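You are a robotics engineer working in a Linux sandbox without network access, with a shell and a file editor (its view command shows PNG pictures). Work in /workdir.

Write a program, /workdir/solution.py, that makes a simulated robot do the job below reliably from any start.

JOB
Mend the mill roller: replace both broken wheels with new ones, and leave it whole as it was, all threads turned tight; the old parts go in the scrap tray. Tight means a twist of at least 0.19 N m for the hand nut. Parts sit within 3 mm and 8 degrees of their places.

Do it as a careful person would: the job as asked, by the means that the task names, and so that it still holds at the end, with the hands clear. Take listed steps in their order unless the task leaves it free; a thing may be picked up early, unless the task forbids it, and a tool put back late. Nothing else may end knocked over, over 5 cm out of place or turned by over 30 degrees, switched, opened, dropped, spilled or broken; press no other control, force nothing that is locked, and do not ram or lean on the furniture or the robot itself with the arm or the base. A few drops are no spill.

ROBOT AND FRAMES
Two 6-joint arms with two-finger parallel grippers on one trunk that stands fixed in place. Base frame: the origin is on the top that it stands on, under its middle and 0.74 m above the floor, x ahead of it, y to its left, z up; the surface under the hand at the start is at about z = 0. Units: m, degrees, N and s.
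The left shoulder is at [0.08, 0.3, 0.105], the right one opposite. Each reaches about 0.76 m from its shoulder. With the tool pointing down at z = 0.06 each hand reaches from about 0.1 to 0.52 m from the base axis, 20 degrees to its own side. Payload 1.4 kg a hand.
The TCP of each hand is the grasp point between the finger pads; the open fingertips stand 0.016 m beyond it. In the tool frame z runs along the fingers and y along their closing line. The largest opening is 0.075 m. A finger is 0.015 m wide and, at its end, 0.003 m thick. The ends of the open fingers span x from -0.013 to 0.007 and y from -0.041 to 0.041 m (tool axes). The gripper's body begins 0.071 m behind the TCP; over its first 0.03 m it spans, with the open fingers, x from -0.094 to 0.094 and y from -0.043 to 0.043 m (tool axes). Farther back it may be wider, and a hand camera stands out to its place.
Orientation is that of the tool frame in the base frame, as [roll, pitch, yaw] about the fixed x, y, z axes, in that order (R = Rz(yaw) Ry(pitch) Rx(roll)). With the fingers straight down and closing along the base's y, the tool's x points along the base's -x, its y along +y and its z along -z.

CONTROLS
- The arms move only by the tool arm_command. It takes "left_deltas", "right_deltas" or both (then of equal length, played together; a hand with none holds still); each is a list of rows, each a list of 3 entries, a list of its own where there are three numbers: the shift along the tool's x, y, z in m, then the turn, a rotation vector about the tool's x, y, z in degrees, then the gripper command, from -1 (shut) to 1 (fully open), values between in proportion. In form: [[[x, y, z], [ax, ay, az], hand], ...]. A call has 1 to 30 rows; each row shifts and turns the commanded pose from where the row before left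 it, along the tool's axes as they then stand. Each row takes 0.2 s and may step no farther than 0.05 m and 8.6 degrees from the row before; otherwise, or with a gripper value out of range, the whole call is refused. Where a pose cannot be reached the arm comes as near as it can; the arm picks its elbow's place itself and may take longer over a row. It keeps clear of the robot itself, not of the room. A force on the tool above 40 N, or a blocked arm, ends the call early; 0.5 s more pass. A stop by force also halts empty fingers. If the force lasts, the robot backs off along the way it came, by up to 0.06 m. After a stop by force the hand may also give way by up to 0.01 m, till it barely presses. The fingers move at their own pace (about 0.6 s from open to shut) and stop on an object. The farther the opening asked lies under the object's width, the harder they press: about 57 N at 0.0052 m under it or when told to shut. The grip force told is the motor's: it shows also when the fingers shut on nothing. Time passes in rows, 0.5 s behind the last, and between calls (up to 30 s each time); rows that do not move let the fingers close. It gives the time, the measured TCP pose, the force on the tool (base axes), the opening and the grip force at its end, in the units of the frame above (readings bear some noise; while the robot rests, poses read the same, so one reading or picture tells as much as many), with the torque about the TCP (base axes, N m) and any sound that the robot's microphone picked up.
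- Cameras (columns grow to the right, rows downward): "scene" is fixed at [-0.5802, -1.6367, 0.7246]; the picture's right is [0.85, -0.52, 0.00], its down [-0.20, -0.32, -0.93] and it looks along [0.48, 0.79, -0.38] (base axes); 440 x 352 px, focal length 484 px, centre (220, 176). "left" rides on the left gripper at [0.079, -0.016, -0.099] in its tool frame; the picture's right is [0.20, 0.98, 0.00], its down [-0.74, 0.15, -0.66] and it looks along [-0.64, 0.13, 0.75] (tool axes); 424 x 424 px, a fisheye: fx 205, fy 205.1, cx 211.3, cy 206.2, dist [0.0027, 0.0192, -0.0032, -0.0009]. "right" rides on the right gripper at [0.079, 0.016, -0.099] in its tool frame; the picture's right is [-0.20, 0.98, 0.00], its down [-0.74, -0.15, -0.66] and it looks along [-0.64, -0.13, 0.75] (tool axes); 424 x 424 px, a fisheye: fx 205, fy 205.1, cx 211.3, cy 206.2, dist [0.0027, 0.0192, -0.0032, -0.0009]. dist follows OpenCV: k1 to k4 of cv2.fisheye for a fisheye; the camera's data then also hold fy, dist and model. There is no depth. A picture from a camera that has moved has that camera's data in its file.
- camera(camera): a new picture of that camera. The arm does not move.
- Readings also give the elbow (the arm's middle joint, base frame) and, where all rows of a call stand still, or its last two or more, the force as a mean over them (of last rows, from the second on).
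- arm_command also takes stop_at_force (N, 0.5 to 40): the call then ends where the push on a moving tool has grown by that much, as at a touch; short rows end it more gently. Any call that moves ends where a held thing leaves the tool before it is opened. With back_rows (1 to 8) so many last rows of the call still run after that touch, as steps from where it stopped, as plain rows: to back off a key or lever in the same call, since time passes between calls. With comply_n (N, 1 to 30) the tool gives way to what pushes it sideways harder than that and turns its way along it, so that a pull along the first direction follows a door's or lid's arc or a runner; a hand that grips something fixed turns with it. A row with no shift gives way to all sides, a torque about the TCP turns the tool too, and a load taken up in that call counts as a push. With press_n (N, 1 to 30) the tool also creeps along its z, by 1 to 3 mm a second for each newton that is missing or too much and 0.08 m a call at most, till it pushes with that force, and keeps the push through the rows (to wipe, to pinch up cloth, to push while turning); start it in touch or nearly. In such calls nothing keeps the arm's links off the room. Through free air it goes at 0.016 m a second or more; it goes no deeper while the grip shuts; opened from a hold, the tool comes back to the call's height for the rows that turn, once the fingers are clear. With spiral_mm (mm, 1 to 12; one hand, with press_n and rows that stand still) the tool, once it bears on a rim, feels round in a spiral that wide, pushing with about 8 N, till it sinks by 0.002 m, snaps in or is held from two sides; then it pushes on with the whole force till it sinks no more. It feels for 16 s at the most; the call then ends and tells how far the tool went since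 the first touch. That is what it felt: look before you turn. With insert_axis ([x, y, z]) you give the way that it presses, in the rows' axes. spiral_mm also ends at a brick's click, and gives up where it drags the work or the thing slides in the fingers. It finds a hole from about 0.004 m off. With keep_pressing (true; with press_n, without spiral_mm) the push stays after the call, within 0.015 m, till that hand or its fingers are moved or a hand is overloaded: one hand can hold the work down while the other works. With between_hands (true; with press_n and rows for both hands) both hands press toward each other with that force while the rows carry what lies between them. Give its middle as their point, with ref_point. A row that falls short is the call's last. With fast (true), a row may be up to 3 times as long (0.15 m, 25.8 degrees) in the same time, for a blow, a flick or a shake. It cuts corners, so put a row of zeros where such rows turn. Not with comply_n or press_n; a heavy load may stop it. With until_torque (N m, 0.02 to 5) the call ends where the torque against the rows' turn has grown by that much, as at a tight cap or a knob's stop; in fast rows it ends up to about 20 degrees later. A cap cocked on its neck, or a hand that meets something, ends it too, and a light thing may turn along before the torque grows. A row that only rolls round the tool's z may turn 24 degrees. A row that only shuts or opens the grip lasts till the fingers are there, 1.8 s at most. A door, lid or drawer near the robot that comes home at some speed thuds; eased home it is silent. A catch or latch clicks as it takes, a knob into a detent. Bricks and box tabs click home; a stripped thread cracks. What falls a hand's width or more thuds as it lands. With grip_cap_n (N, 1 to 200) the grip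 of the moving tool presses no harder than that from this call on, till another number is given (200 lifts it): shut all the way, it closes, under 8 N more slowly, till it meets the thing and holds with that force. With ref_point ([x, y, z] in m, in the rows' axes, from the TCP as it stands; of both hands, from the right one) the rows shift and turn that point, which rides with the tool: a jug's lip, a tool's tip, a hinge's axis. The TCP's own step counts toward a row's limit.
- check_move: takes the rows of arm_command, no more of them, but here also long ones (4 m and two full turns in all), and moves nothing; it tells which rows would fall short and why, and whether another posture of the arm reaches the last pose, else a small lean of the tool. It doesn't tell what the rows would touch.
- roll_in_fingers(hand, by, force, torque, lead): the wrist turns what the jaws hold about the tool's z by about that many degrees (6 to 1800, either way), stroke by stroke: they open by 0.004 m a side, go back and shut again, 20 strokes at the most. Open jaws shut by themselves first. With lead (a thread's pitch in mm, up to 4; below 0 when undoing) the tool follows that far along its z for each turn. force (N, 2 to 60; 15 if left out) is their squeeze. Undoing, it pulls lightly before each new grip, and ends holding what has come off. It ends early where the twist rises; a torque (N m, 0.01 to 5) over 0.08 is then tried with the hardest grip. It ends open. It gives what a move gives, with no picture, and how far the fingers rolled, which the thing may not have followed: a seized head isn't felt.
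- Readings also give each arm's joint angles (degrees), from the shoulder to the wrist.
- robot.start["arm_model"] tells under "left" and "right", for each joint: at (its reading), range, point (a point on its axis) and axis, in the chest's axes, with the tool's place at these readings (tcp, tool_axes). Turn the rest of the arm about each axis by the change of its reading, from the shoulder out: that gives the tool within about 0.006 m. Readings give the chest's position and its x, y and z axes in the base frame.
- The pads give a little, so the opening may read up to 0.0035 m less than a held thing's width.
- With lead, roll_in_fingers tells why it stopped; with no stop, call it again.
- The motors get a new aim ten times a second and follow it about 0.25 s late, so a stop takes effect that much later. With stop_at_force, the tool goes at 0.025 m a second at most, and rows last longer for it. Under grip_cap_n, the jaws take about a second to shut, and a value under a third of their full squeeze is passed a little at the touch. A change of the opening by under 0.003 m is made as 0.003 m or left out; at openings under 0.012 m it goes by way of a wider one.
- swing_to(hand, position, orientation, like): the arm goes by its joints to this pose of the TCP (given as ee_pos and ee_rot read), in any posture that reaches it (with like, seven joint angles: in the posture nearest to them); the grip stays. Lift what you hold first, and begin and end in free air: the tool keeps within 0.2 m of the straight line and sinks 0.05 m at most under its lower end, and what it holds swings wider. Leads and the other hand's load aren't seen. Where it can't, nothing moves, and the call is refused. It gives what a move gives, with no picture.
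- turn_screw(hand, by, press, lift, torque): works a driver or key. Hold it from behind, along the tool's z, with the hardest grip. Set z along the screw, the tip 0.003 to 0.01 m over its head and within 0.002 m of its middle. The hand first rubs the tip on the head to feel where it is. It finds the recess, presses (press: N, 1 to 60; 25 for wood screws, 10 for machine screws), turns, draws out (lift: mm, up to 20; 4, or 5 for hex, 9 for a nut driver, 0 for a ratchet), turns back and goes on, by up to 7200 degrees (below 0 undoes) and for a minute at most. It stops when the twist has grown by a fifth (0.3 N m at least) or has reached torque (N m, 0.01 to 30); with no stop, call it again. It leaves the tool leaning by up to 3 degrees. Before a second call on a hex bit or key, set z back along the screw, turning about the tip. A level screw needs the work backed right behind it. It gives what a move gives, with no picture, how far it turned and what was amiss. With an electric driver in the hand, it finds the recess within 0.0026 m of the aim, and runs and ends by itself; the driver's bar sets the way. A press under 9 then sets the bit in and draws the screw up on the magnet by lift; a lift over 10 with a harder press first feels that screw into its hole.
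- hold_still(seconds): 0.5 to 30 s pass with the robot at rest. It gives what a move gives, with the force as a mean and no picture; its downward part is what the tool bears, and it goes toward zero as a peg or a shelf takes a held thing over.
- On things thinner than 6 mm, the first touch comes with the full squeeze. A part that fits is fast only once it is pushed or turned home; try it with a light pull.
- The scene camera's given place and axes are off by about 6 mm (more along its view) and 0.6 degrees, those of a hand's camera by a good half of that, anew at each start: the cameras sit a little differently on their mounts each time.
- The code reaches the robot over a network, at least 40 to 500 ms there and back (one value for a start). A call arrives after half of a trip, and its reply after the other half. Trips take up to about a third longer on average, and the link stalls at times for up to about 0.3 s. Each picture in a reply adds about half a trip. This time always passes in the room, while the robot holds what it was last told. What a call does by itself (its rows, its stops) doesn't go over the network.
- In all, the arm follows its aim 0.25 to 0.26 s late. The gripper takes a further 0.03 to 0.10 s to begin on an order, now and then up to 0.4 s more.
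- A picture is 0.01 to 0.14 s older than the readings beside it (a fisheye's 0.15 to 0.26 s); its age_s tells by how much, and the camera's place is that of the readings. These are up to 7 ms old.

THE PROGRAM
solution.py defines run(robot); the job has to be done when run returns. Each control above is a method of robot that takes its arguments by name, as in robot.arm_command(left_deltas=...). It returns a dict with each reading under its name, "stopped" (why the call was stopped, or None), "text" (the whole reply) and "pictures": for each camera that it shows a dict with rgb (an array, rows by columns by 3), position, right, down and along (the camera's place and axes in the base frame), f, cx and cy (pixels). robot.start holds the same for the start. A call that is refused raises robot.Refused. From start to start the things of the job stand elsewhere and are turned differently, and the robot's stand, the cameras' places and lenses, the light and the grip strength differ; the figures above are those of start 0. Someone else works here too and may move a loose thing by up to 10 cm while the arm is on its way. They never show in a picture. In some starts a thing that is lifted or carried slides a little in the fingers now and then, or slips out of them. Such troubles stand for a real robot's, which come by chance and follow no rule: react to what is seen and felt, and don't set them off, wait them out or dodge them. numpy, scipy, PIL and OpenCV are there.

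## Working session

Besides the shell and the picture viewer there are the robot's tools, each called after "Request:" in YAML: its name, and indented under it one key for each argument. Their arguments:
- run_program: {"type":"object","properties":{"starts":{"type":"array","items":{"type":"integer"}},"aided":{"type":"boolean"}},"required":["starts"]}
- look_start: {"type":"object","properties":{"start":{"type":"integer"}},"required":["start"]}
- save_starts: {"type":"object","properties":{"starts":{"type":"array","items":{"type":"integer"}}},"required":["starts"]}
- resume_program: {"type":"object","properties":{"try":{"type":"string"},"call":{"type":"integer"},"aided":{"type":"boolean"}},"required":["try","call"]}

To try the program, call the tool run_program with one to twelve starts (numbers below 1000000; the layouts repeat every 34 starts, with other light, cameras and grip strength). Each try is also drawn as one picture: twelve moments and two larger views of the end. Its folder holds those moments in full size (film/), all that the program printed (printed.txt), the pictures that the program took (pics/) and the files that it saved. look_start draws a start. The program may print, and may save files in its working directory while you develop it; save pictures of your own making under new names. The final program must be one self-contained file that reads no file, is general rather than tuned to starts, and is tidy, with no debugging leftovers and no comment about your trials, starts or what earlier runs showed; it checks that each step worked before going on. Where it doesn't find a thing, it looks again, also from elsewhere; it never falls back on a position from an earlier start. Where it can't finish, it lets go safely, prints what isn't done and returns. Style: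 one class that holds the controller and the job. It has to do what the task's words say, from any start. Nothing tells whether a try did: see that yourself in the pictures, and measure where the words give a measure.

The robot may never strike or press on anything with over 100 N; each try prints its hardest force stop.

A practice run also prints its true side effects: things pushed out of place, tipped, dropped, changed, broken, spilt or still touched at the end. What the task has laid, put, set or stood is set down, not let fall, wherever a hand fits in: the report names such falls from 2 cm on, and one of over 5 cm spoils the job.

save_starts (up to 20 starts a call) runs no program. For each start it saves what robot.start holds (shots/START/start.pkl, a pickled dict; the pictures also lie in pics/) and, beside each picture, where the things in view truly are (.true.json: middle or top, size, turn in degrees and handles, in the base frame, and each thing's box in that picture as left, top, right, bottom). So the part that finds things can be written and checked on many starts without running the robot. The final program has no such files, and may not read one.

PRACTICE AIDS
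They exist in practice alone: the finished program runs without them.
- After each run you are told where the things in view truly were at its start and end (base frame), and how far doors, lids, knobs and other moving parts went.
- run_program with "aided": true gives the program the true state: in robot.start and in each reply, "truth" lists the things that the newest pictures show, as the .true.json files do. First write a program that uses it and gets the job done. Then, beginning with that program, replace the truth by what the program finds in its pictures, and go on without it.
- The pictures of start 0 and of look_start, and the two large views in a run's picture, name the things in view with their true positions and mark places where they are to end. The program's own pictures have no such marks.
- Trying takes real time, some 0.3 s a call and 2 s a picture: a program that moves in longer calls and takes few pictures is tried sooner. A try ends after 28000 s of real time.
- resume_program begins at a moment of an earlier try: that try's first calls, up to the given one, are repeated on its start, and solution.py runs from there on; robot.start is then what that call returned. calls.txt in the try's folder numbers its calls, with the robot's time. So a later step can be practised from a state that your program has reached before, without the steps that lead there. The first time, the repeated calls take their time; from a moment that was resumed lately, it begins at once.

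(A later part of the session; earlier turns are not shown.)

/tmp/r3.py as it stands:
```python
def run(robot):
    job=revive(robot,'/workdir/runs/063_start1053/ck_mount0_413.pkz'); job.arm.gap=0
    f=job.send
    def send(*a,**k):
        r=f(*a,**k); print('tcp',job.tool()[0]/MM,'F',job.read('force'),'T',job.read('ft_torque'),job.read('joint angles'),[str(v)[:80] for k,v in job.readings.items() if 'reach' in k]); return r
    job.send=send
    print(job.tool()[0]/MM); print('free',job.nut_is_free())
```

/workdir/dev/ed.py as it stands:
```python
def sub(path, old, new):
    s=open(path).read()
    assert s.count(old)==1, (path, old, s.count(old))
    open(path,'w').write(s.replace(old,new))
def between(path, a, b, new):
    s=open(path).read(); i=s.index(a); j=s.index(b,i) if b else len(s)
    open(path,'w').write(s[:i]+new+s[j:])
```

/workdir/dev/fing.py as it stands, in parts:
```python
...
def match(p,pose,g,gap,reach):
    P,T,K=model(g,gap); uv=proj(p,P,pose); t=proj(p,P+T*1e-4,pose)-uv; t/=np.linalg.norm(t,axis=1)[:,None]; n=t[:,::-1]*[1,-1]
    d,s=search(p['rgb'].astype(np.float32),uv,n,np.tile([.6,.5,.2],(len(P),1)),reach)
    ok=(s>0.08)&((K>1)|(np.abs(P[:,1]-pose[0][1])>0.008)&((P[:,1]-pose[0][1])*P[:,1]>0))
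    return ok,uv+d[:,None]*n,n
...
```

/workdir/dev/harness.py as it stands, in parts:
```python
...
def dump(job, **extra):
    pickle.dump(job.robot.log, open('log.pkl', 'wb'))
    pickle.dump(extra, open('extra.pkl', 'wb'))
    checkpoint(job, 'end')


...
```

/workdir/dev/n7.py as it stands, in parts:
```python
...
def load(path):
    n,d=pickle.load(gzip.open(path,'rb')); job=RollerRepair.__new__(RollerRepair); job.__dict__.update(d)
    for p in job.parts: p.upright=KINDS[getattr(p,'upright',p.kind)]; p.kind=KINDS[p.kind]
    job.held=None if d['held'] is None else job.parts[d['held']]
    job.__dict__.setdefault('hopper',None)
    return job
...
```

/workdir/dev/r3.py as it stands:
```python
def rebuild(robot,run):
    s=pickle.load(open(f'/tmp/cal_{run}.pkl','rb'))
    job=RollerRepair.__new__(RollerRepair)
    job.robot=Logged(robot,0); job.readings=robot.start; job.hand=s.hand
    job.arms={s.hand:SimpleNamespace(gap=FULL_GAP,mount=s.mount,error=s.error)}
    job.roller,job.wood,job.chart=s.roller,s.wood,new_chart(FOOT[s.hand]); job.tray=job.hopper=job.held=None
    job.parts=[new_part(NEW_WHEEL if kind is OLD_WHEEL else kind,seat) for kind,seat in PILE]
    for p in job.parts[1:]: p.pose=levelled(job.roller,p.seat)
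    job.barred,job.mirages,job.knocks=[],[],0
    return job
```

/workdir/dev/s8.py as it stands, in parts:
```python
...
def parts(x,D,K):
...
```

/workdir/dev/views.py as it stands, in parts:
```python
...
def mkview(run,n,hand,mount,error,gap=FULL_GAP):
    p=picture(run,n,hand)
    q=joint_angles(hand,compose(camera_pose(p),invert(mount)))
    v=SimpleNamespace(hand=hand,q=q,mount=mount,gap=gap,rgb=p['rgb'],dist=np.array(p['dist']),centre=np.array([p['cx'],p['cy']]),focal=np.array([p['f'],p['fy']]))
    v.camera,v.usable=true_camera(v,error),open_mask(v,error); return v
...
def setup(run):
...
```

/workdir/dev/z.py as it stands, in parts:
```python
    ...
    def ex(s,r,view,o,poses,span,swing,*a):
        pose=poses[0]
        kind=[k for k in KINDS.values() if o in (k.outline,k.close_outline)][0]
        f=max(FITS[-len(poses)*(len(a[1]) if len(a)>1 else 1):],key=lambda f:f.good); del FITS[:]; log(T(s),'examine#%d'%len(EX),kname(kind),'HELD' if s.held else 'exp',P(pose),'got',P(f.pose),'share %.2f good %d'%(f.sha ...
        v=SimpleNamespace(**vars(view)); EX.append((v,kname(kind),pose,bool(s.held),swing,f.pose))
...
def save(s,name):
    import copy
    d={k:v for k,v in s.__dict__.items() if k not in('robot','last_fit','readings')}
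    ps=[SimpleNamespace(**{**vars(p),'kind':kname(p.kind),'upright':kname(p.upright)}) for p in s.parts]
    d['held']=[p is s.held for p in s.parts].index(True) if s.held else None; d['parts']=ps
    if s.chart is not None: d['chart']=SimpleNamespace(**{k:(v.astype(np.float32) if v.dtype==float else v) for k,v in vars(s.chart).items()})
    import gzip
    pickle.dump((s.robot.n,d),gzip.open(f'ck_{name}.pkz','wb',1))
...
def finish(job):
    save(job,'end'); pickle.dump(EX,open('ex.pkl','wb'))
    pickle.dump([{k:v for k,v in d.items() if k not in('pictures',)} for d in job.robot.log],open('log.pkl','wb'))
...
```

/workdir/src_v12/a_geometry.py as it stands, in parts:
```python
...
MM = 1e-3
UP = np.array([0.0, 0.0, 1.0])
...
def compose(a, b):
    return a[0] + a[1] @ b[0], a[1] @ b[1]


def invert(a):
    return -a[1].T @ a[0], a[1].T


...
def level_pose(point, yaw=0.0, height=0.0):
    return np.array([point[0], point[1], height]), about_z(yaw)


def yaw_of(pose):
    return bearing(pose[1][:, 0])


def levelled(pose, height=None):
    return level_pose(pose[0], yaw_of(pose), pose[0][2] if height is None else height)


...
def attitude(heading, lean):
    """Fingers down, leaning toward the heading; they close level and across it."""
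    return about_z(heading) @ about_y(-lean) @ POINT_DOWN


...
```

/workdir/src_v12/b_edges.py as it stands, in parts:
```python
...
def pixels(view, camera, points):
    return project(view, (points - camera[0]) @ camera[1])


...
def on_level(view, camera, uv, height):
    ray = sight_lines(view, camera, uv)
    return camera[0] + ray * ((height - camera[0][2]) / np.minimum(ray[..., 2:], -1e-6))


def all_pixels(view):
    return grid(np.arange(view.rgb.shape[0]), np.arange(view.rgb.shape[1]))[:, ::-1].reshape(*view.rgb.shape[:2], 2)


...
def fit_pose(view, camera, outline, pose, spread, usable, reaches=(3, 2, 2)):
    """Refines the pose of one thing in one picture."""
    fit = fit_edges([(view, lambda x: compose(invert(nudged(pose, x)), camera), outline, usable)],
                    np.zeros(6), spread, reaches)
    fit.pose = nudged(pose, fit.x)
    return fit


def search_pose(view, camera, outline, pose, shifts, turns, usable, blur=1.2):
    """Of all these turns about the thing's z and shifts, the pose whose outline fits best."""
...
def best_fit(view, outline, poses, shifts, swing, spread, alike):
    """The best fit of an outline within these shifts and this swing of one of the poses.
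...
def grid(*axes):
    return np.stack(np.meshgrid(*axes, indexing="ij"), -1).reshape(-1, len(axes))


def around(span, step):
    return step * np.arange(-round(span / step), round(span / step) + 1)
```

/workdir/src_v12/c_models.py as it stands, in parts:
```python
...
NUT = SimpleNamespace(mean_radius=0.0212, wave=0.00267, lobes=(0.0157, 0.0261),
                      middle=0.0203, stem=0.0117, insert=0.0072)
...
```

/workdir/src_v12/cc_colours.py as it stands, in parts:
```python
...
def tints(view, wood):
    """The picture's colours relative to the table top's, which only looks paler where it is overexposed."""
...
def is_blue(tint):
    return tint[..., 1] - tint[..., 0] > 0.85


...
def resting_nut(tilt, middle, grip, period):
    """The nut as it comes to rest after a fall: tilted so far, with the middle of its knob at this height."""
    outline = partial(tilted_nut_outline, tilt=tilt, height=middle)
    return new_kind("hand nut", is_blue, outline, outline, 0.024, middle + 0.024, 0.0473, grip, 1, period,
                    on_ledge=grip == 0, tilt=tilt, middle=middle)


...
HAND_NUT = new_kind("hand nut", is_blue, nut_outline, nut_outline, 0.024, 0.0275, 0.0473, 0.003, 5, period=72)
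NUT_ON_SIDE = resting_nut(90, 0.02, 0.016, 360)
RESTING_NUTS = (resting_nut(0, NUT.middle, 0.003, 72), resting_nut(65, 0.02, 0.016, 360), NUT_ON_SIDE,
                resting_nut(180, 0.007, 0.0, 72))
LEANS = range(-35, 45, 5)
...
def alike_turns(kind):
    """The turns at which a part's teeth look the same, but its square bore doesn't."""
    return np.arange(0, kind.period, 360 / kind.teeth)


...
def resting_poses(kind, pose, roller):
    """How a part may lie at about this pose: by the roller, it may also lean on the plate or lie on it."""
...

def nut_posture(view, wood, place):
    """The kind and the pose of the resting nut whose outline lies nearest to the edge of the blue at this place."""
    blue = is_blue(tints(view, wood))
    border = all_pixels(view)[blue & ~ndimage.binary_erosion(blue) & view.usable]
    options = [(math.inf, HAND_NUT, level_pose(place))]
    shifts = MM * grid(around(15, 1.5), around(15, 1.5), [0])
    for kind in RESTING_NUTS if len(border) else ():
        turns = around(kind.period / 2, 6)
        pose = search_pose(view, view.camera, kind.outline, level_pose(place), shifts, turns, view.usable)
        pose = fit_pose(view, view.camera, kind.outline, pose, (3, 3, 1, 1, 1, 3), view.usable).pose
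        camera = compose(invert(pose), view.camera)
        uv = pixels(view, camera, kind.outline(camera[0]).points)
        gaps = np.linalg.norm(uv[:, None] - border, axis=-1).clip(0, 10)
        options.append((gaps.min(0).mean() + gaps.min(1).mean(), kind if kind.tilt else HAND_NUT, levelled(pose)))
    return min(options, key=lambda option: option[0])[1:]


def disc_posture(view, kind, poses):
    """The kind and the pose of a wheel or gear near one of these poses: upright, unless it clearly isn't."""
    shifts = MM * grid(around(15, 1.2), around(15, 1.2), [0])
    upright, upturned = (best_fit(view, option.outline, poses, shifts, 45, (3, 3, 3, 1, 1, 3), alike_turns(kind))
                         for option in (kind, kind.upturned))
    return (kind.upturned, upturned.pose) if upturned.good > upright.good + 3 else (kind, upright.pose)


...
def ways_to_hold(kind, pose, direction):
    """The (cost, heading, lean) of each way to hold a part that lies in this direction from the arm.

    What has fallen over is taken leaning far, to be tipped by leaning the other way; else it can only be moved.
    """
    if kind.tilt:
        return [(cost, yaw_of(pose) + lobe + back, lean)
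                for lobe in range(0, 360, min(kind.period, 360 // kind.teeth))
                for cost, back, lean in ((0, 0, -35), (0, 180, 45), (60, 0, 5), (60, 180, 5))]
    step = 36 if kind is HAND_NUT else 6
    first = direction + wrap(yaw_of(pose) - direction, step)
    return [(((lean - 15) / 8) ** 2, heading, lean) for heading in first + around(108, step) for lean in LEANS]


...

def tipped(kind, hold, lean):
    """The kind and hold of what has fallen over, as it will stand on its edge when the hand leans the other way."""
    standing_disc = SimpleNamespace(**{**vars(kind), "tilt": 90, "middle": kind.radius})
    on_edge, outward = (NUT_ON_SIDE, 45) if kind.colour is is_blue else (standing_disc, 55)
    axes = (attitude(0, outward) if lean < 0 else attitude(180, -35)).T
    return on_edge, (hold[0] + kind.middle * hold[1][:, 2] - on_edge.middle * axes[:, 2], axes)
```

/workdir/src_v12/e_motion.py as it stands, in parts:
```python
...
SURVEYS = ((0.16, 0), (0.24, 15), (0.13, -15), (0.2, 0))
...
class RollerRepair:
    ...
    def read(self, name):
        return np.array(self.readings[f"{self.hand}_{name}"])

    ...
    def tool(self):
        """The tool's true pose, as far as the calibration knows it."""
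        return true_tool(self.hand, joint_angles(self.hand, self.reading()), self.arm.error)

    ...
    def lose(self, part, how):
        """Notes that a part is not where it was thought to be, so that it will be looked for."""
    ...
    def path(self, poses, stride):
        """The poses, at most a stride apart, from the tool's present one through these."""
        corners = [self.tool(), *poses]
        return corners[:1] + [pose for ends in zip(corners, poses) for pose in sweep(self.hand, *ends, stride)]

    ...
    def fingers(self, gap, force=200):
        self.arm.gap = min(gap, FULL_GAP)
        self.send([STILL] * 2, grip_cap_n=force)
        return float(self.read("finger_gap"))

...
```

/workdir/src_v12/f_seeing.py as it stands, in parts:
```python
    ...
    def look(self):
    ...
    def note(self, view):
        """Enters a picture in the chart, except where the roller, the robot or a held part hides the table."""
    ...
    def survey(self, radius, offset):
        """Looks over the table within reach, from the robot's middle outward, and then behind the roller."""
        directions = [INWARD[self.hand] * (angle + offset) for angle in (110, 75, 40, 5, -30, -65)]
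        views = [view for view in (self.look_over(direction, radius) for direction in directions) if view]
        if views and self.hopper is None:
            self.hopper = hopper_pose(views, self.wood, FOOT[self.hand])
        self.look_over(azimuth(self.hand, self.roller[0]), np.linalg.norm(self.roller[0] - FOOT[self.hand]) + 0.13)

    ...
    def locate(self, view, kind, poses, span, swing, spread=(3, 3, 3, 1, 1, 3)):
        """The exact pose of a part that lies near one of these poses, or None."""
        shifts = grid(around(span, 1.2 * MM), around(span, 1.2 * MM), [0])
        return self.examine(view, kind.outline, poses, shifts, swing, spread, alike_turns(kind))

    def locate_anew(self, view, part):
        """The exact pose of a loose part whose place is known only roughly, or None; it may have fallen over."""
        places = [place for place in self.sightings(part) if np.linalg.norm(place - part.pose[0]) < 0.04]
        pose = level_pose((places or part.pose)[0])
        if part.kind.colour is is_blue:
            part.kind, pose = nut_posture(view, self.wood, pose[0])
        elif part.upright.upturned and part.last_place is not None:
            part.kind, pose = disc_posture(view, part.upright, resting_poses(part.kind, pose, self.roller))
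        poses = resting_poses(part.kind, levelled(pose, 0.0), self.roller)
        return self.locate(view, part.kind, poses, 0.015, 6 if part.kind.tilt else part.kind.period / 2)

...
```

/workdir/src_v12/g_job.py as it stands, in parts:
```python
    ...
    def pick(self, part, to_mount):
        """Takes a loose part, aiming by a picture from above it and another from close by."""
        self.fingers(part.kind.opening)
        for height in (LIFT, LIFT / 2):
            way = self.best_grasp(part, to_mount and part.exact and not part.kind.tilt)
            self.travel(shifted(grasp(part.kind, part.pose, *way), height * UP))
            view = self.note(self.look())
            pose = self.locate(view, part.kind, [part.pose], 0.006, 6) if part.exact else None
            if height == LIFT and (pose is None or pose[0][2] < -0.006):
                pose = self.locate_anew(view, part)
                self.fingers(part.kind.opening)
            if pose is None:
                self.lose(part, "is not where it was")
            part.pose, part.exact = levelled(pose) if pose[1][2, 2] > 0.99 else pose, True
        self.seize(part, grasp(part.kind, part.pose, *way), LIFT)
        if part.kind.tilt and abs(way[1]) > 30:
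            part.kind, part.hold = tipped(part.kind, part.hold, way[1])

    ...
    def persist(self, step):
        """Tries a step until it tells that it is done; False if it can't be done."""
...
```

View /workdir/pics/m.png

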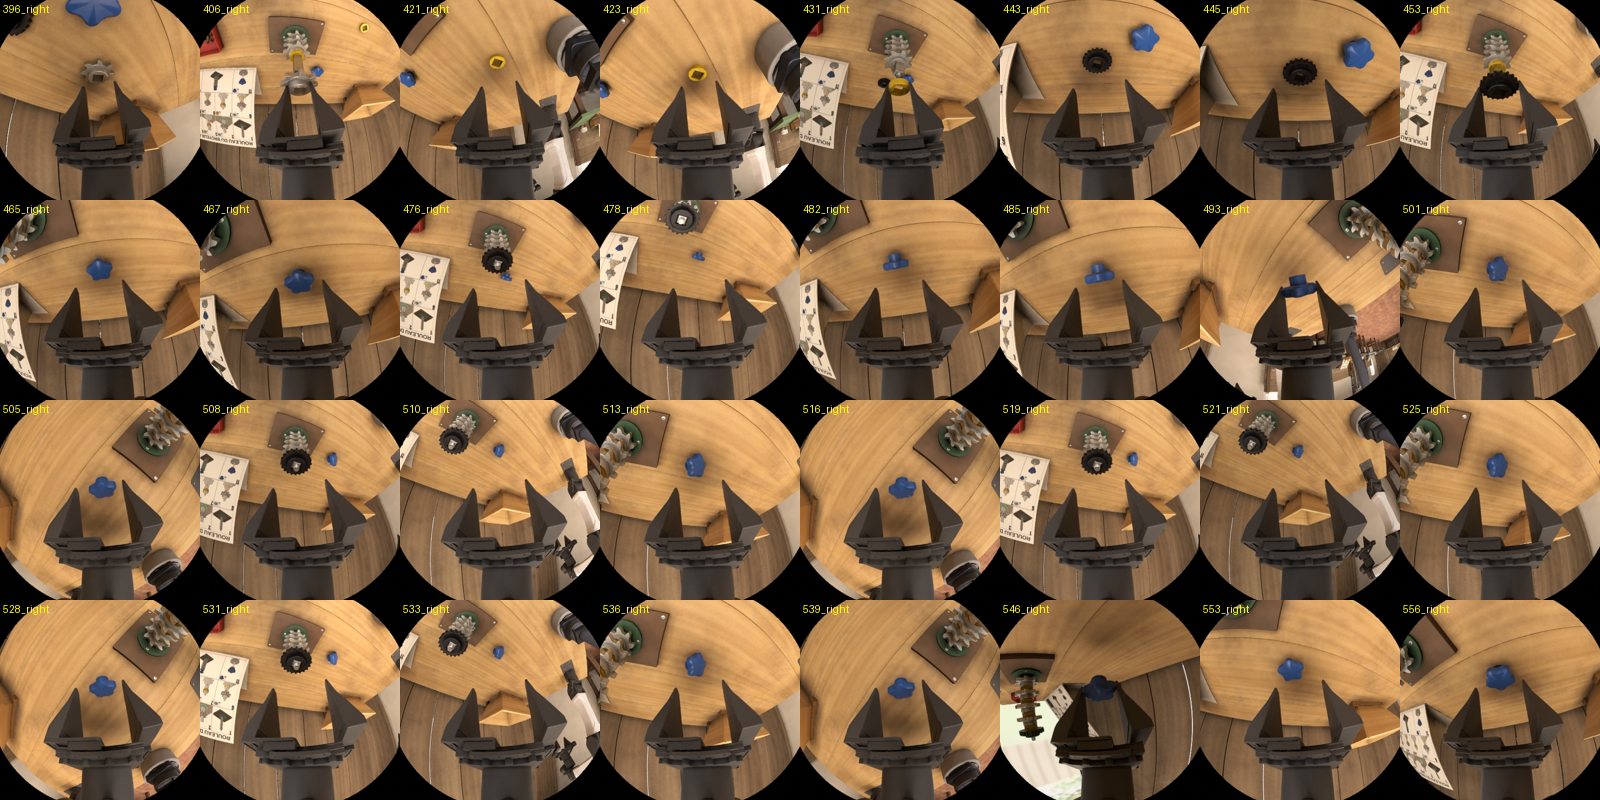

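View /workdir/pics/t.png

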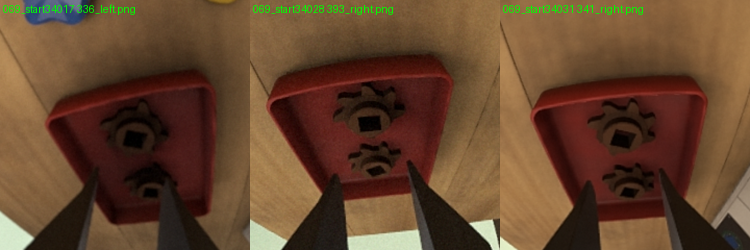

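```bash
cd /workdir && python3 - <<'E'
exec(open('dev/ed.py').read())
f='src/cc_colours.py'
sub(f,'''    """The nut as it comes to rest after a fall: tilted so far, with the middle of its knob at this height."""''',
'''    """The nut at rest after a fall: tilted so far away from a lobe, with the middle of its knob at this height."""''')
sub(f,'''RESTING_NUTS = (resting_nut(0, NUT.middle, 0.003, 72), resting_nut(65, 0.02, 0.016, 360), NUT_ON_SIDE,
                resting_nut(180, 0.007, 0.0, 72))''',
'''# Upright, on its stem and one lobe, on its stem and two lobes, on its side, upside down.
RESTING_NUTS = (resting_nut(0, NUT.middle, 0.003, 72), resting_nut(-46, 0.021, 0.005, 360),
                resting_nut(55, 0.021, 0.016, 360), NUT_ON_SIDE, resting_nut(180, 0.007, 0.0, 72))''')
sub(f,'''        return [(cost, yaw_of(pose) + lobe + back, lean)''','''        return [(cost, yaw_of(pose) + 180 * (kind.tilt < 0) + lobe + back, lean)''')
between(f,'def tipped(',None,'''def tipped(kind, hold, lean):
    """The kind and hold of what has fallen over, once the hand has tipped it back as far as the wrist allows."""
    standing_disc = SimpleNamespace(**{**vars(kind), "tilt": 90, "middle": kind.radius})
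    on_edge, swing = (NUT_ON_SIDE, min(abs(kind.tilt), 80)) if kind.colour is is_blue else (standing_disc, 90)
    axes = (attitude(0, lean + swing) if lean < 0 else attitude(180, max(lean - swing, LEANS[0]))).T
    return on_edge, (hold[0] + kind.middle * hold[1][:, 2] - on_edge.middle * axes[:, 2], axes)
''')
f='src/g_job.py'
sub(f,'''        """Takes a loose part, aiming by a picture from above it and another from close by."""
        self.fingers(part.kind.opening)
''','''        """Takes a loose part, aiming by a picture from above it and another from close by.

        If they don't show it clearly, the next try will look from elsewhere.
        """
        self.fingers(part.kind.opening)
        lookouts = []
''')
sub(f,'''            view = self.note(self.look())
            pose = self.locate(view, part.kind, [part.pose], 0.006, 6) if part.exact else None
''','''            view = self.note(self.look())
            lookouts.append(self.tool())
            pose = self.locate(view, part.kind, [part.pose], 0.006, 6) if part.exact else None
''')
sub(f,'''            if pose is None:
                self.lose(part, "is not where it was")''','''            if pose is None:
                self.barred += lookouts
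                self.lose(part, "is not seen where it was")''')
E
git diff --stat 2>/dev/null; diff -r src_v12 src | head -80
cat > /tmp/n6.py <<'E'
exec(open('/workdir/dev/views.py').read())
import gzip,re
cases=[]
run='/workdir/runs/069_start34002'; s=setup(run)
for n in (482,520): cases.append(('34002 %d'%n,-46,mkview(run,n,s.hand,s.mount,s.error,HAND_NUT.opening),s.wood,np.array([.315,.232,0])))
for i,v in enumerate(pickle.load(open('/workdir/runs/071_start34002/views.pkl','rb'))): cases.append(('34002 v%d'%i,-46,v,s.wood,np.array([.315,.232,0])))
run='/workdir/runs/069_start34031'; s=setup(run)
for n,t in ((465,0),(482,90),(485,90),(501,55),(505,55),(513,55),(516,55),(553,0),(556,0)):
    v=mkview(run,n,s.hand,s.mount,s.error,HAND_NUT.opening)
    b=is_blue(tints(v,s.wood))&v.usable; b[:,:150]=0; b[:,280:]=0; b[250:]=0
    p=on_level(v,v.camera,all_pixels(v)[b].mean(0),0.018)*[1,1,0]
    cases.append(('34031 %d'%n,t,v,s.wood,p))
for r,lim in (('058_start877',2),('054_start690',9),('056_start708',9),('056_start711',9)):
    EX=pickle.load(open(f'/workdir/runs/{r}/ex.pkl','rb')); wood=pickle.load(gzip.open(f'/workdir/runs/{r}/ck_end.pkz'))[1]['wood']
    for i,e in [(i,e) for i,e in enumerate(EX) if re.match(r'hand nut \d',e[1])][:lim]:
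        t=int(e[1].split()[-1]); cases.append((r+' %d'%i,55 if t==65 else t,e[0],wood,e[5][0]*[1,1,0]))
for r in sorted(glob.glob('/workdir/runs/061_*'))[:8]:
    EX=pickle.load(open(f'{r}/ex.pkl','rb')); wood=pickle.load(gzip.open(f'{r}/ck_end.pkz'))[1]['wood']
    e=[e for e in EX if e[1]=='hand nut' and not e[3] and e[2][0][2]<0.02][0]
    cases.append((r[-9:],0,e[0],wood,e[5][0]*[1,1,0]))
rng=np.random.default_rng(0)
for name,t,v,wood,p in cases:
    k,pose=nut_posture(v,wood,p+rng.uniform(-.005,.005,3)*[1,1,0])
    shifts = grid(around(.015, 1.2 * MM), around(.015, 1.2 * MM), [0])
    f=best_fit(v,k.outline,[levelled(pose,0.0)],shifts,6 if k.tilt else 36,(3,3,3,1,1,3),alike_turns(k))
    print(name,t,k.tilt,(f.pose[0]/MM).round(),round(yaw_of(f.pose)),'%.2f'%f.share,'' if t==k.tilt else 'WRONG','' if f.share>.5 else 'REJ')
E
python3 /tmp/n6.py
```

```text
diff -r src_v12/cc_colours.py src/cc_colours.py
69c69
<     """The nut as it comes to rest after a fall: tilted so far, with the middle of its knob at this height."""
---
>     """The nut at rest after a fall: tilted so far away from a lobe, with the middle of its knob at this height."""
91,92c91,93
< RESTING_NUTS = (resting_nut(0, NUT.middle, 0.003, 72), resting_nut(65, 0.02, 0.016, 360), NUT_ON_SIDE,
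<                 resting_nut(180, 0.007, 0.0, 72))
---
> # Upright, on its stem and one lobe, on its stem and two lobes, on its side, upside down.
> RESTING_NUTS = (resting_nut(0, NUT.middle, 0.003, 72), resting_nut(-46, 0.021, 0.005, 360),
>                 resting_nut(55, 0.021, 0.016, 360), NUT_ON_SIDE, resting_nut(180, 0.007, 0.0, 72))
158c159
<         return [(cost, yaw_of(pose) + lobe + back, lean)
---
>         return [(cost, yaw_of(pose) + 180 * (kind.tilt < 0) + lobe + back, lean)
178c179
<     """The kind and hold of what has fallen over, as it will stand on its edge when the hand leans the other way."""
---
>     """The kind and hold of what has fallen over, once the hand has tipped it back as far as the wrist allows."""
180,181c181,182
<     on_edge, outward = (NUT_ON_SIDE, 45) if kind.colour is is_blue else (standing_disc, 55)
<     axes = (attitude(0, outward) if lean < 0 else attitude(180, -35)).T
---
>     on_edge, swing = (NUT_ON_SIDE, min(abs(kind.tilt), 80)) if kind.colour is is_blue else (standing_disc, 90)
>     axes = (attitude(0, lean + swing) if lean < 0 else attitude(180, max(lean - swing, LEANS[0]))).T
diff -r src_v12/g_job.py src/g_job.py
75c75,78
<         """Takes a loose part, aiming by a picture from above it and another from close by."""
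---
>         """Takes a loose part, aiming by a picture from above it and another from close by.
> 
>         If they don't show it clearly, the next try will look from elsewhere.
>         """
76a80
>         lookouts = []
80a85
>             lookouts.append(self.tool())
86c91,92
<                 self.lose(part, "is not where it was")
---
>                 self.barred += lookouts
>                 self.lose(part, "is not seen where it was")
34002 482 -46 55 [315. 232.   0.] -87 0.32 WRONG REJ
34002 520 -46 -46 [315. 231.  -1.] 72 0.83  
34002 v0 -46 90 [316. 232.   2.] -66 0.32 WRONG REJ
34002 v1 -46 55 [315. 232.   0.] -97 0.40 WRONG REJ
34002 v2 -46 -46 [314. 234.   2.] 73 0.65  
34002 v3 -46 -46 [316. 236.  -1.] 74 0.79  
34002 v4 -46 -46 [315. 232.  -0.] 72 0.61  
34002 v5 -46 -46 [315. 233.  -0.] 74 0.75  
34002 v6 -46 -46 [314. 232.   0.] 73 0.76  
34002 v7 -46 -46 [314. 234.  -0.] 74 0.85  
34002 v8 -46 -46 [316. 231.  -0.] 75 0.64  
34031 465 0 0 [ 338. -105.   -5.] -34 1.00  
34031 482 90 -46 [ 354. -107.   -2.] -179 0.66 WRONG 
34031 485 90 -46 [ 353. -106.   -2.] -179 0.64 WRONG 
34031 501 55 55 [233. -55.  -4.] 141 0.88  
34031 505 55 55 [230. -55.  -5.] 140 0.87  
34031 513 55 55 [231. -54.  -4.] 141 0.87  
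34031 516 55 55 [231. -55.  -6.] 140 0.85  
34031 553 0 0 [334. -92.  -6.] -11 1.00  
34031 556 0 0 [333. -93.  -4.] 61 0.88  
058_start877 40 55 55 [599. -50.  -0.] -97 0.67  
058_start877 41 55 55 [598. -50.  -0.] -96 0.70  
054_start690 16 180 180 [306. 241.  -3.] 18 0.89  
054_start690 17 180 180 [309. 237.  -2.] 15 0.70  
056_start708 30 90 90 [  58. -123.   -1.] 25 0.80  
056_start708 31 90 90 [  57. -123.    3.] 24 0.72  
056_start708 48 180 0 [ 129. -692.   -8.] 15 0.99 WRONG 
056_start708 49 180 0 [ 128. -693.   -4.] -57 0.97 WRONG 
056_start708 50 90 90 [207.  28.  -3.] 162 0.69  
056_start708 51 90 90 [207.  27.  -3.] 161 0.99  
056_start711 37 180 180 [ 310. -279.   -2.] 16 0.86  
056_start711 38 180 180 [ 309. -280.    3.] 17 0.92  
056_start711 39 180 180 [ 310. -278.   -1.] 16 0.74  
056_start711 40 180 180 [ 309. -278.   -0.] 17 0.72  
056_start711 41 180 180 [201. -59.  -1.] 2 0.92  
056_start711 42 180 180 [198. -58.  -1.] 0 0.71  
056_start711 43 90 90 [317. -76.  -0.] 134 0.75  
056_start711 44 90 0 [326. -94.   1.] -19 0.26 WRONG REJ
start1032 0 0 [193. -10.  -1.] -5 0.96  
start1034 0 0 [330. 228.  -0.] -15 0.93  
start1035 0 0 [241. -40.  -3.] -30 0.94  
start1036 0 0 [264. -56.  -3.] 34 0.92  
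start1037 0 90 [327. 229.   1.] 172 0.40 WRONG REJ
start1038 0 0 [171. -69.  -1.] -6 0.88  
start1039 0 0 [169. -67.  -2.] -7 0.96  
start1040 0 0 [198. -59.  -1.] 60 0.93  
```

```bash
cd /workdir && sed -n '1,/^rng=/p' /tmp/n6.py > /tmp/n7.py && cat >> /tmp/n7.py <<'E'
import time
pickle.dump(cases,open('/tmp/cases.pkl','wb'))
tiles=[]
for name,t,v,wood,p in cases:
    if name in('34002 482','34002 v0','34031 482','056_start708 48','056_start711 44','start1037','054_start690 16','056_start711 37'):
        c=np.rint(pixels(v,v.camera,p+0.02*UP)).astype(int)
        im=np.clip(v.rgb*1.4,0,255).astype(np.uint8); b=is_blue(tints(v,wood)); im2=im.copy(); im2[b & ~ndimage.binary_erosion(b)&v.usable]=(255,255,0); im2[~v.usable]//=3
        tiles.append(np.vstack([cv2.resize(x[c[1]-50:c[1]+50,c[0]-50:c[0]+50],None,fx=2,fy=2,interpolation=cv2.INTER_CUBIC) for x in (im,im2)]+[cv2.resize(im2,(200,200),interpolation=cv2.INTER_AREA)])); print(name)
Image.fromarray(np.hstack(tiles)).save('/workdir/pics/m.png')
E
python3 /tmp/n7.py
```

```text
34002 482
34002 v0
34031 482
054_start690 16
056_start708 48
056_start711 37
056_start711 44
start1037
```

View /workdir/pics/m.png

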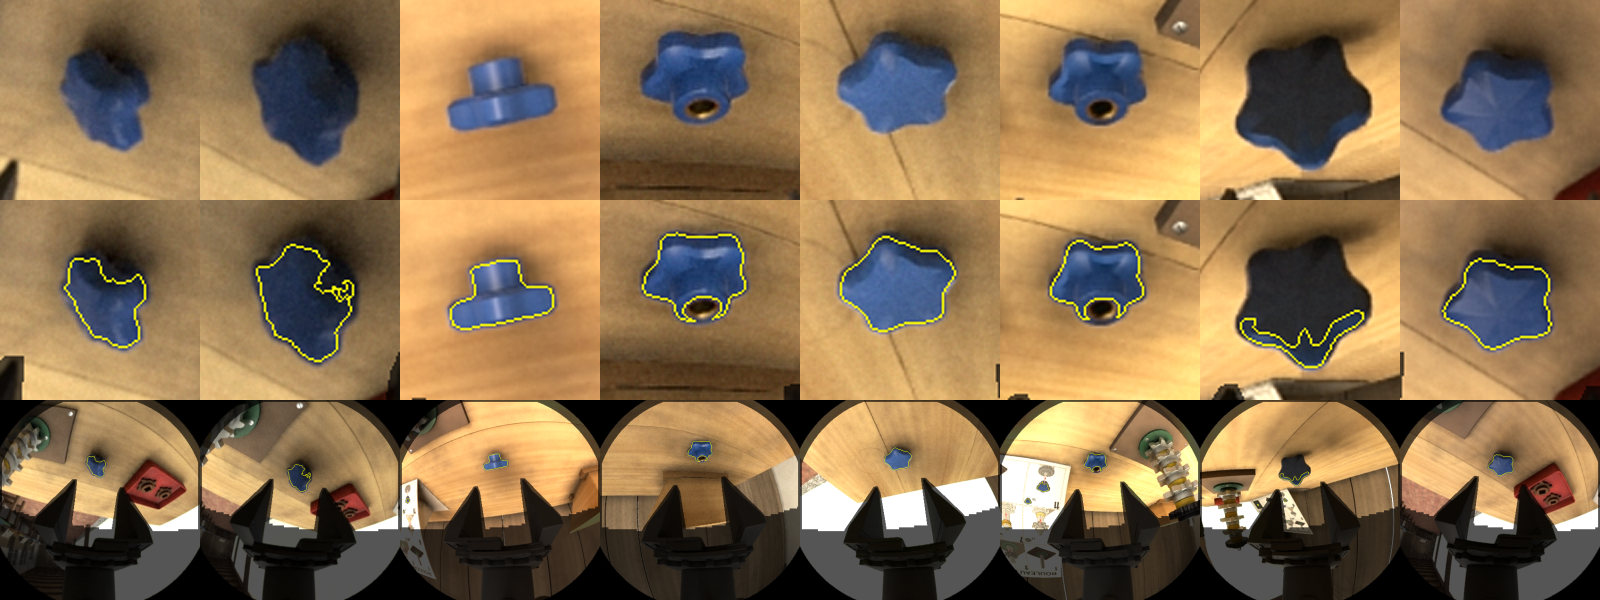

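```bash
cd /workdir && cat > /tmp/n8.py <<'E'
exec(open('/workdir/dev/views.py').read())
cases=pickle.load(open('/tmp/cases.pkl','rb'))
fix={'34031 482':-46,'34031 485':-46,'056_start708 48':0,'056_start708 49':0}
cases=[(n,fix.get(n,t),*r) for n,t,*r in cases]; pickle.dump(cases,open('/tmp/cases.pkl','wb'))
rng=np.random.default_rng(0)
for name,t,view,wood,p in cases:
    place=p+rng.uniform(-.005,.005,3)*[1,1,0]
    blue = is_blue(tints(view, wood))
    border = all_pixels(view)[blue & ~ndimage.binary_erosion(blue) & view.usable]
    shifts = MM * grid(around(15, 1.5), around(15, 1.5), [0]); out=[]
    for kind in RESTING_NUTS:
        turns = around(kind.period / 2, 6)
        pose = search_pose(view, view.camera, kind.outline, level_pose(place), shifts, turns, view.usable)
        f = fit_pose(view, view.camera, kind.outline, pose, (3, 3, 3, 1, 1, 3), view.usable); pose=f.pose
        camera = compose(invert(pose), view.camera)
        uv = pixels(view, camera, kind.outline(camera[0]).points)
        gaps = np.linalg.norm(uv[:, None] - border, axis=-1).clip(0, 10)
        out.append('%s%.2f %3d %.1f z%+.0f'%('*' if kind.tilt==t else ' ',f.share,f.good,gaps.min(0).mean() + gaps.min(1).mean(),pose[0][2]/MM))
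    print('%-12s'%name[-12:],' | '.join(out))
E
python3 /tmp/n8.py
```

```text
34002 482     0.40  40 9.5 z+1 | *0.73  70 6.2 z-1 |  0.32  36 4.6 z-2 |  0.33  41 6.0 z+0 |  0.31  34 8.5 z+1
34002 520     0.35  34 8.8 z+3 | *0.75  80 5.6 z-1 |  0.31  34 6.1 z+1 |  0.42  45 6.0 z-2 |  0.26  28 8.6 z+1
34002 v0      0.26  27 9.4 z+1 | *0.67  71 7.3 z+1 |  0.39  41 8.1 z+0 |  0.36  42 6.7 z+2 |  0.29  32 8.9 z+3
34002 v1      0.26  25 11.5 z-0 | *0.69  68 7.8 z+0 |  0.39  45 5.0 z+0 |  0.22  27 9.2 z-0 |  0.23  25 11.0 z+3
34002 v2      0.23  22 11.9 z+2 | *0.65  73 4.7 z+2 |  0.55  56 5.8 z-0 |  0.25  27 10.6 z-0 |  0.19  24 8.6 z-1
34002 v3      0.42  40 4.2 z-0 | *0.82  66 2.6 z-1 |  0.44  44 3.3 z+3 |  0.20  22 9.2 z-1 |  0.33  37 5.0 z+5
34002 v4      0.27  29 10.4 z-1 | *0.61  73 9.0 z-0 |  0.38  37 10.2 z-0 |  0.32  35 9.2 z-2 |  0.24  30 10.1 z-1
34002 v5      0.38  34 6.6 z+3 | *0.75  76 3.2 z-0 |  0.37  38 5.6 z-1 |  0.27  30 6.7 z+3 |  0.32  34 5.0 z+0
34002 v6      0.38  38 6.7 z+0 | *0.75  87 2.8 z+0 |  0.42  40 5.9 z-4 |  0.34  34 6.2 z+4 |  0.26  30 5.9 z+7
34002 v7      0.63  63 3.7 z-2 | *0.86  92 2.6 z-0 |  0.29  28 4.8 z+1 |  0.25  26 6.9 z-2 |  0.46  53 4.5 z+6
34002 v8      0.24  23 11.0 z+1 | *0.69  72 8.3 z+0 |  0.32  34 10.5 z+2 |  0.21  23 10.6 z-0 |  0.21  26 10.0 z-0
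34031 465    *0.91  86 4.3 z-6 |  0.39  39 7.6 z-1 |  0.32  32 8.6 z+2 |  0.25  26 6.6 z+1 |  0.72  79 5.3 z+7
34031 482     0.23  21 10.1 z-2 | *0.66  76 4.1 z-2 |  0.65  67 4.3 z-2 |  0.32  33 9.4 z-3 |  0.22  26 8.2 z-6
34031 485     0.24  21 10.0 z-0 | *0.64  73 4.0 z-2 |  0.72  64 3.9 z-3 |  0.19  18 11.4 z+4 |  0.21  24 8.7 z-6
34031 501     0.37  34 7.9 z+3 |  0.36  38 3.9 z+2 | *0.88  91 2.8 z-4 |  0.27  32 3.6 z+2 |  0.21  23 5.3 z+0
34031 505     0.42  34 7.6 z+0 |  0.24  27 5.2 z+1 | *0.87  82 2.9 z-5 |  0.32  29 7.1 z-4 |  0.28  27 7.1 z+1
34031 513     0.27  27 6.6 z+1 |  0.40  42 4.2 z+4 | *0.87  90 2.8 z-4 |  0.26  28 4.3 z+6 |  0.21  23 5.2 z+0
34031 516     0.40  32 7.6 z-1 |  0.33  34 5.5 z-0 | *0.85  80 2.9 z-6 |  0.30  27 7.1 z-5 |  0.26  25 6.8 z+2
34031 553    *0.94  91 2.8 z-7 |  0.59  53 5.3 z-3 |  0.36  40 5.1 z-5 |  0.39  37 5.5 z+6 |  0.71  84 3.4 z+6
34031 556    *0.80  90 3.9 z-5 |  0.25  28 8.4 z-1 |  0.37  38 7.0 z+3 |  0.40  38 6.9 z-1 |  0.23  27 4.8 z-3
_start877 40  0.18  17 11.3 z-0 |  0.42  46 6.4 z-2 | *0.63  70 5.8 z-0 |  0.25  27 7.9 z-0 |  0.26  31 10.0 z+1
_start877 41  0.23  21 13.9 z-1 |  0.43  48 6.9 z-1 | *0.70  77 6.7 z-0 |  0.31  40 8.0 z+2 |  0.30  36 10.2 z+1
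_start690 16  0.32  37 6.6 z-1 |  0.26  28 6.6 z-0 |  0.34  31 9.0 z-4 |  0.48  50 6.4 z-5 | *0.89 105 2.7 z-3
_start690 17  0.25  28 11.9 z-0 |  0.13  14 9.7 z+1 |  0.30  24 12.5 z+0 |  0.25  20 12.2 z-2 | *0.70  71 5.0 z-2
_start708 30  0.40  36 8.3 z+3 |  0.53  50 6.1 z+7 |  0.41  47 4.1 z+4 | *0.80 100 3.4 z-1 |  0.38  45 6.9 z-5
_start708 31  0.20  16 9.2 z+5 |  0.31  32 8.5 z+2 |  0.31  29 7.8 z+1 | *0.72  65 2.8 z+3 |  0.29  34 7.8 z-7
_start708 48 *0.94  87 3.3 z-9 |  0.40  40 6.9 z-4 |  0.27  29 8.6 z+3 |  0.29  30 6.1 z+3 |  0.69  75 4.4 z+4
_start708 49 *0.97  78 2.3 z-8 |  0.40  44 3.1 z-4 |  0.36  32 5.5 z-0 |  0.21  21 8.0 z+2 |  0.82  79 3.8 z+5
_start708 50  0.23  21 10.4 z+3 |  0.28  32 6.1 z+3 |  0.21  19 9.5 z+2 | *0.69  83 4.3 z-3 |  0.23  25 8.1 z-1
_start708 51  0.28  27 7.0 z+1 |  0.29  28 6.1 z+1 |  0.59  53 4.5 z-4 | *0.99  89 4.6 z-3 |  0.23  28 9.7 z-2
_start711 37  0.32  36 8.5 z-3 |  0.35  38 8.1 z-1 |  0.40  44 10.1 z-5 |  0.31  33 9.6 z-2 | *0.85  99 6.5 z-2
_start711 38  0.94  85 5.4 z-10 |  0.43  48 6.0 z-5 |  0.25  23 7.3 z+1 |  0.20  18 11.3 z-1 | *0.92  97 5.1 z+3
_start711 39  0.59  59 5.5 z-13 |  0.40  36 9.2 z+2 |  0.49  44 6.8 z-9 |  0.43  41 6.9 z-5 | *0.74  96 4.0 z-1
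_start711 40  0.29  28 9.6 z-0 |  0.29  29 9.5 z-2 |  0.23  27 8.6 z+5 |  0.41  38 6.7 z-2 | *0.72  88 4.0 z-0
_start711 41  0.38  36 6.8 z-3 |  0.38  40 6.9 z-2 |  0.25  27 7.0 z-1 |  0.32  34 7.0 z-1 | *0.91 100 3.3 z-1
_start711 42  0.25  25 12.0 z+1 |  0.15  19 9.4 z+1 |  0.22  22 9.5 z-2 |  0.21  20 12.3 z+0 | *0.72  73 5.7 z-1
_start711 43  0.33  33 9.4 z+3 |  0.33  33 9.6 z-1 |  0.35  35 10.7 z-2 | *0.73  77 8.4 z-1 |  0.29  35 9.9 z+1
_start711 44  0.19  23 10.4 z+2 |  0.29  27 11.6 z-1 |  0.67  60 11.5 z-1 | *0.96  86 11.5 z-0 |  0.25  27 14.5 z-0
start1032    *0.92  87 4.3 z-2 |  0.41  45 7.4 z+2 |  0.47  42 5.2 z-6 |  0.45  41 6.5 z+4 |  0.39  44 4.6 z+4
start1034    *0.90  86 4.3 z-2 |  0.39  39 7.7 z+3 |  0.48  43 6.1 z-3 |  0.41  38 5.2 z+2 |  0.64  72 4.9 z+11
start1035    *0.90  86 3.1 z-5 |  0.51  46 5.9 z-0 |  0.52  47 4.4 z-6 |  0.43  45 4.9 z+0 |  0.65  74 3.7 z+8
start1036    *0.85  89 4.4 z-5 |  0.38  38 6.9 z-0 |  0.59  53 5.5 z-7 |  0.36  37 6.0 z-1 |  0.59  72 5.0 z+8
start1037    *0.89  85 4.4 z-1 |  0.47  47 5.9 z-4 |  0.53  48 5.7 z-4 |  0.40  37 4.6 z+3 |  0.56  63 4.6 z+9
start1038    *0.86  83 2.7 z-3 |  0.44  40 4.6 z-1 |  0.58  58 3.6 z-5 |  0.31  29 5.3 z+2 |  0.52  59 3.2 z+9
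start1039    *0.89  85 2.7 z-4 |  0.42  42 6.4 z+1 |  0.52  47 3.9 z-6 |  0.41  38 5.5 z+3 |  0.45  50 3.1 z+5
start1040    *0.89  87 2.5 z-2 |  0.40  38 4.6 z-4 |  0.48  43 3.8 z-5 |  0.42  44 4.5 z+1 |  0.53  60 3.2 z+7
```

```bash
cd /workdir && python3 - <<'E'
exec(open('dev/ed.py').read())
f='src/cc_colours.py'
between(f,'def nut_posture(','def disc_posture(','''def nut_posture(view, poses):
    """The kind and the pose of the resting nut whose outline fits best near one of these poses."""
    shifts = MM * grid(around(15, 1.5), around(15, 1.5), [0])
    fits = [best_fit(view, kind.outline, poses, shifts, kind.period / 2, (3, 3, 3, 1, 1, 3), (0,))
            for kind in RESTING_NUTS]
    kind, fit = max(zip(RESTING_NUTS, fits), key=lambda option: option[1].good * option[1].share)
    return kind if kind.tilt else HAND_NUT, fit.pose


''')
sub('src/f_seeing.py','nut_posture(view, self.wood, pose[0])','nut_posture(view, resting_poses(part.kind, pose, self.roller))')
E
cat > /tmp/n9.py <<'E'
exec(open('/workdir/dev/views.py').read())
import time,re
cases=pickle.load(open('/tmp/cases.pkl','rb'))
for r in ('027_start46','028_start46','029_start46'):
    if not os.path.exists(f'/workdir/runs/{r}/ex.pkl'): continue
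    EX=pickle.load(open(f'/workdir/runs/{r}/ex.pkl','rb'))
    for i,e in [(i,e) for i,e in enumerate(EX) if re.match(r'hand nut \d',e[1])][:4]:
        cases.append((r+' %d'%i,int(e[1].split()[-1]),e[0],None,e[5][0]*[1,1,0]))
rng=np.random.default_rng(1); bad=0; t0=time.time()
for name,t,v,wood,p in cases:
    k,pose=nut_posture(v,[level_pose(p+rng.uniform(-.009,.009,3)*[1,1,0])])
    shifts = grid(around(.015, 1.2 * MM), around(.015, 1.2 * MM), [0])
    f=best_fit(v,k.outline,[levelled(pose,0.0)],shifts,6 if k.tilt else 36,(3,3,3,1,1,3),alike_turns(k))
    if t!=k.tilt or f.share<.6: print(name,t,k.tilt,(f.pose[0]/MM).round(),round(yaw_of(f.pose)),'%.2f'%f.share,'' if t==k.tilt else 'WRONG','' if f.share>.5 else 'REJ')
print(len(cases),(time.time()-t0)/len(cases))
E
python3 /tmp/n9.py
cat > /tmp/a.py <<'E'
def run(robot):
    job=rebuild(robot,RUN)
    try:
        job.note(job.look()); job.survey(*SURVEYS[0])
        print(job.persist(partial(job.mount,job.parts[0])), job.persist(job.withdraw))
    except Exception: print(traceback.format_exc()[-900:])
    finally: finish(job)
E
echo "RUN='069_start34002'" > /tmp/ck.py; ./mk.sh dev/z.py dev/r3.py /tmp/ck.py /tmp/a.py
```

```text
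34002 v4 -46 -46 [315. 232.  -0.] 72 0.60  
34031 482 -46 55 [ 354. -106.   -2.] 0 0.74 WRONG 
34031 485 -46 -46 [ 349. -106.    3.] -178 0.55  
58 5.3045394461730435
```

Request:
resume_program:
  try: "069_start34002"
  call: 435

```text
start 34002: the program ran to its end; ended at 1408 s after 214 calls; force stops 0; side effects: none; picture: runs/073_start34002/film.png
truly, at the start (base frame, m): crusher wheel middle [0.194, 0.159, 0.034], turned 45.0 degrees; crusher wheel middle [0.194, 0.159, 0.061], turned 45.0 degrees; crusher wheel middle [0.093, 0.054, 0.009], turned -16.0 degrees; crusher wheel middle [0.235, -0.048, 0.009], turned 17.0 degrees; drive gear middle [0.194, 0.159, 0.141], turned 45.0 degrees; hand nut middle [0.196, 0.158, 0.163], turned 45.0 degrees; broken wheel middle [0.194, 0.159, 0.088], turned 45.0 degrees; broken wheel middle [0.194, 0.159, 0.115], turned 45.0 degrees; scrap top [0.431, 0.346, 0.004], turned 45.0 degrees; scrap tray middle [0.431, 0.346, 0.015], turned 45.0 degrees; leaflet middle [0.248, 0.577, 0.133], turned 30.0 degrees
truly, at the end (base frame, m): crusher wheel middle [0.194, 0.159, 0.034], turned 46.0 degrees; crusher wheel middle [0.194, 0.159, 0.061], turned 46.0 degrees; crusher wheel middle [0.194, 0.159, 0.115], turned 45.0 degrees; crusher wheel middle [0.194, 0.159, 0.088], turned 46.0 degrees; drive gear middle [0.194, 0.159, 0.141], turned 136.0 degrees; hand nut middle [0.196, 0.158, 0.163], turned 65.0 degrees; broken wheel middle [0.412, 0.322, 0.013], turned 109.0 degrees; broken wheel middle [0.461, 0.375, 0.013], turned 115.0 degrees; scrap top [0.431, 0.346, 0.004], turned 45.0 degrees; scrap tray middle [0.431, 0.346, 0.015], turned 45.0 degrees; leaflet middle [0.248, 0.577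, 0.133], turned 30.0 degrees
Trying again: the hand nut was missed by the fingers
True True
```

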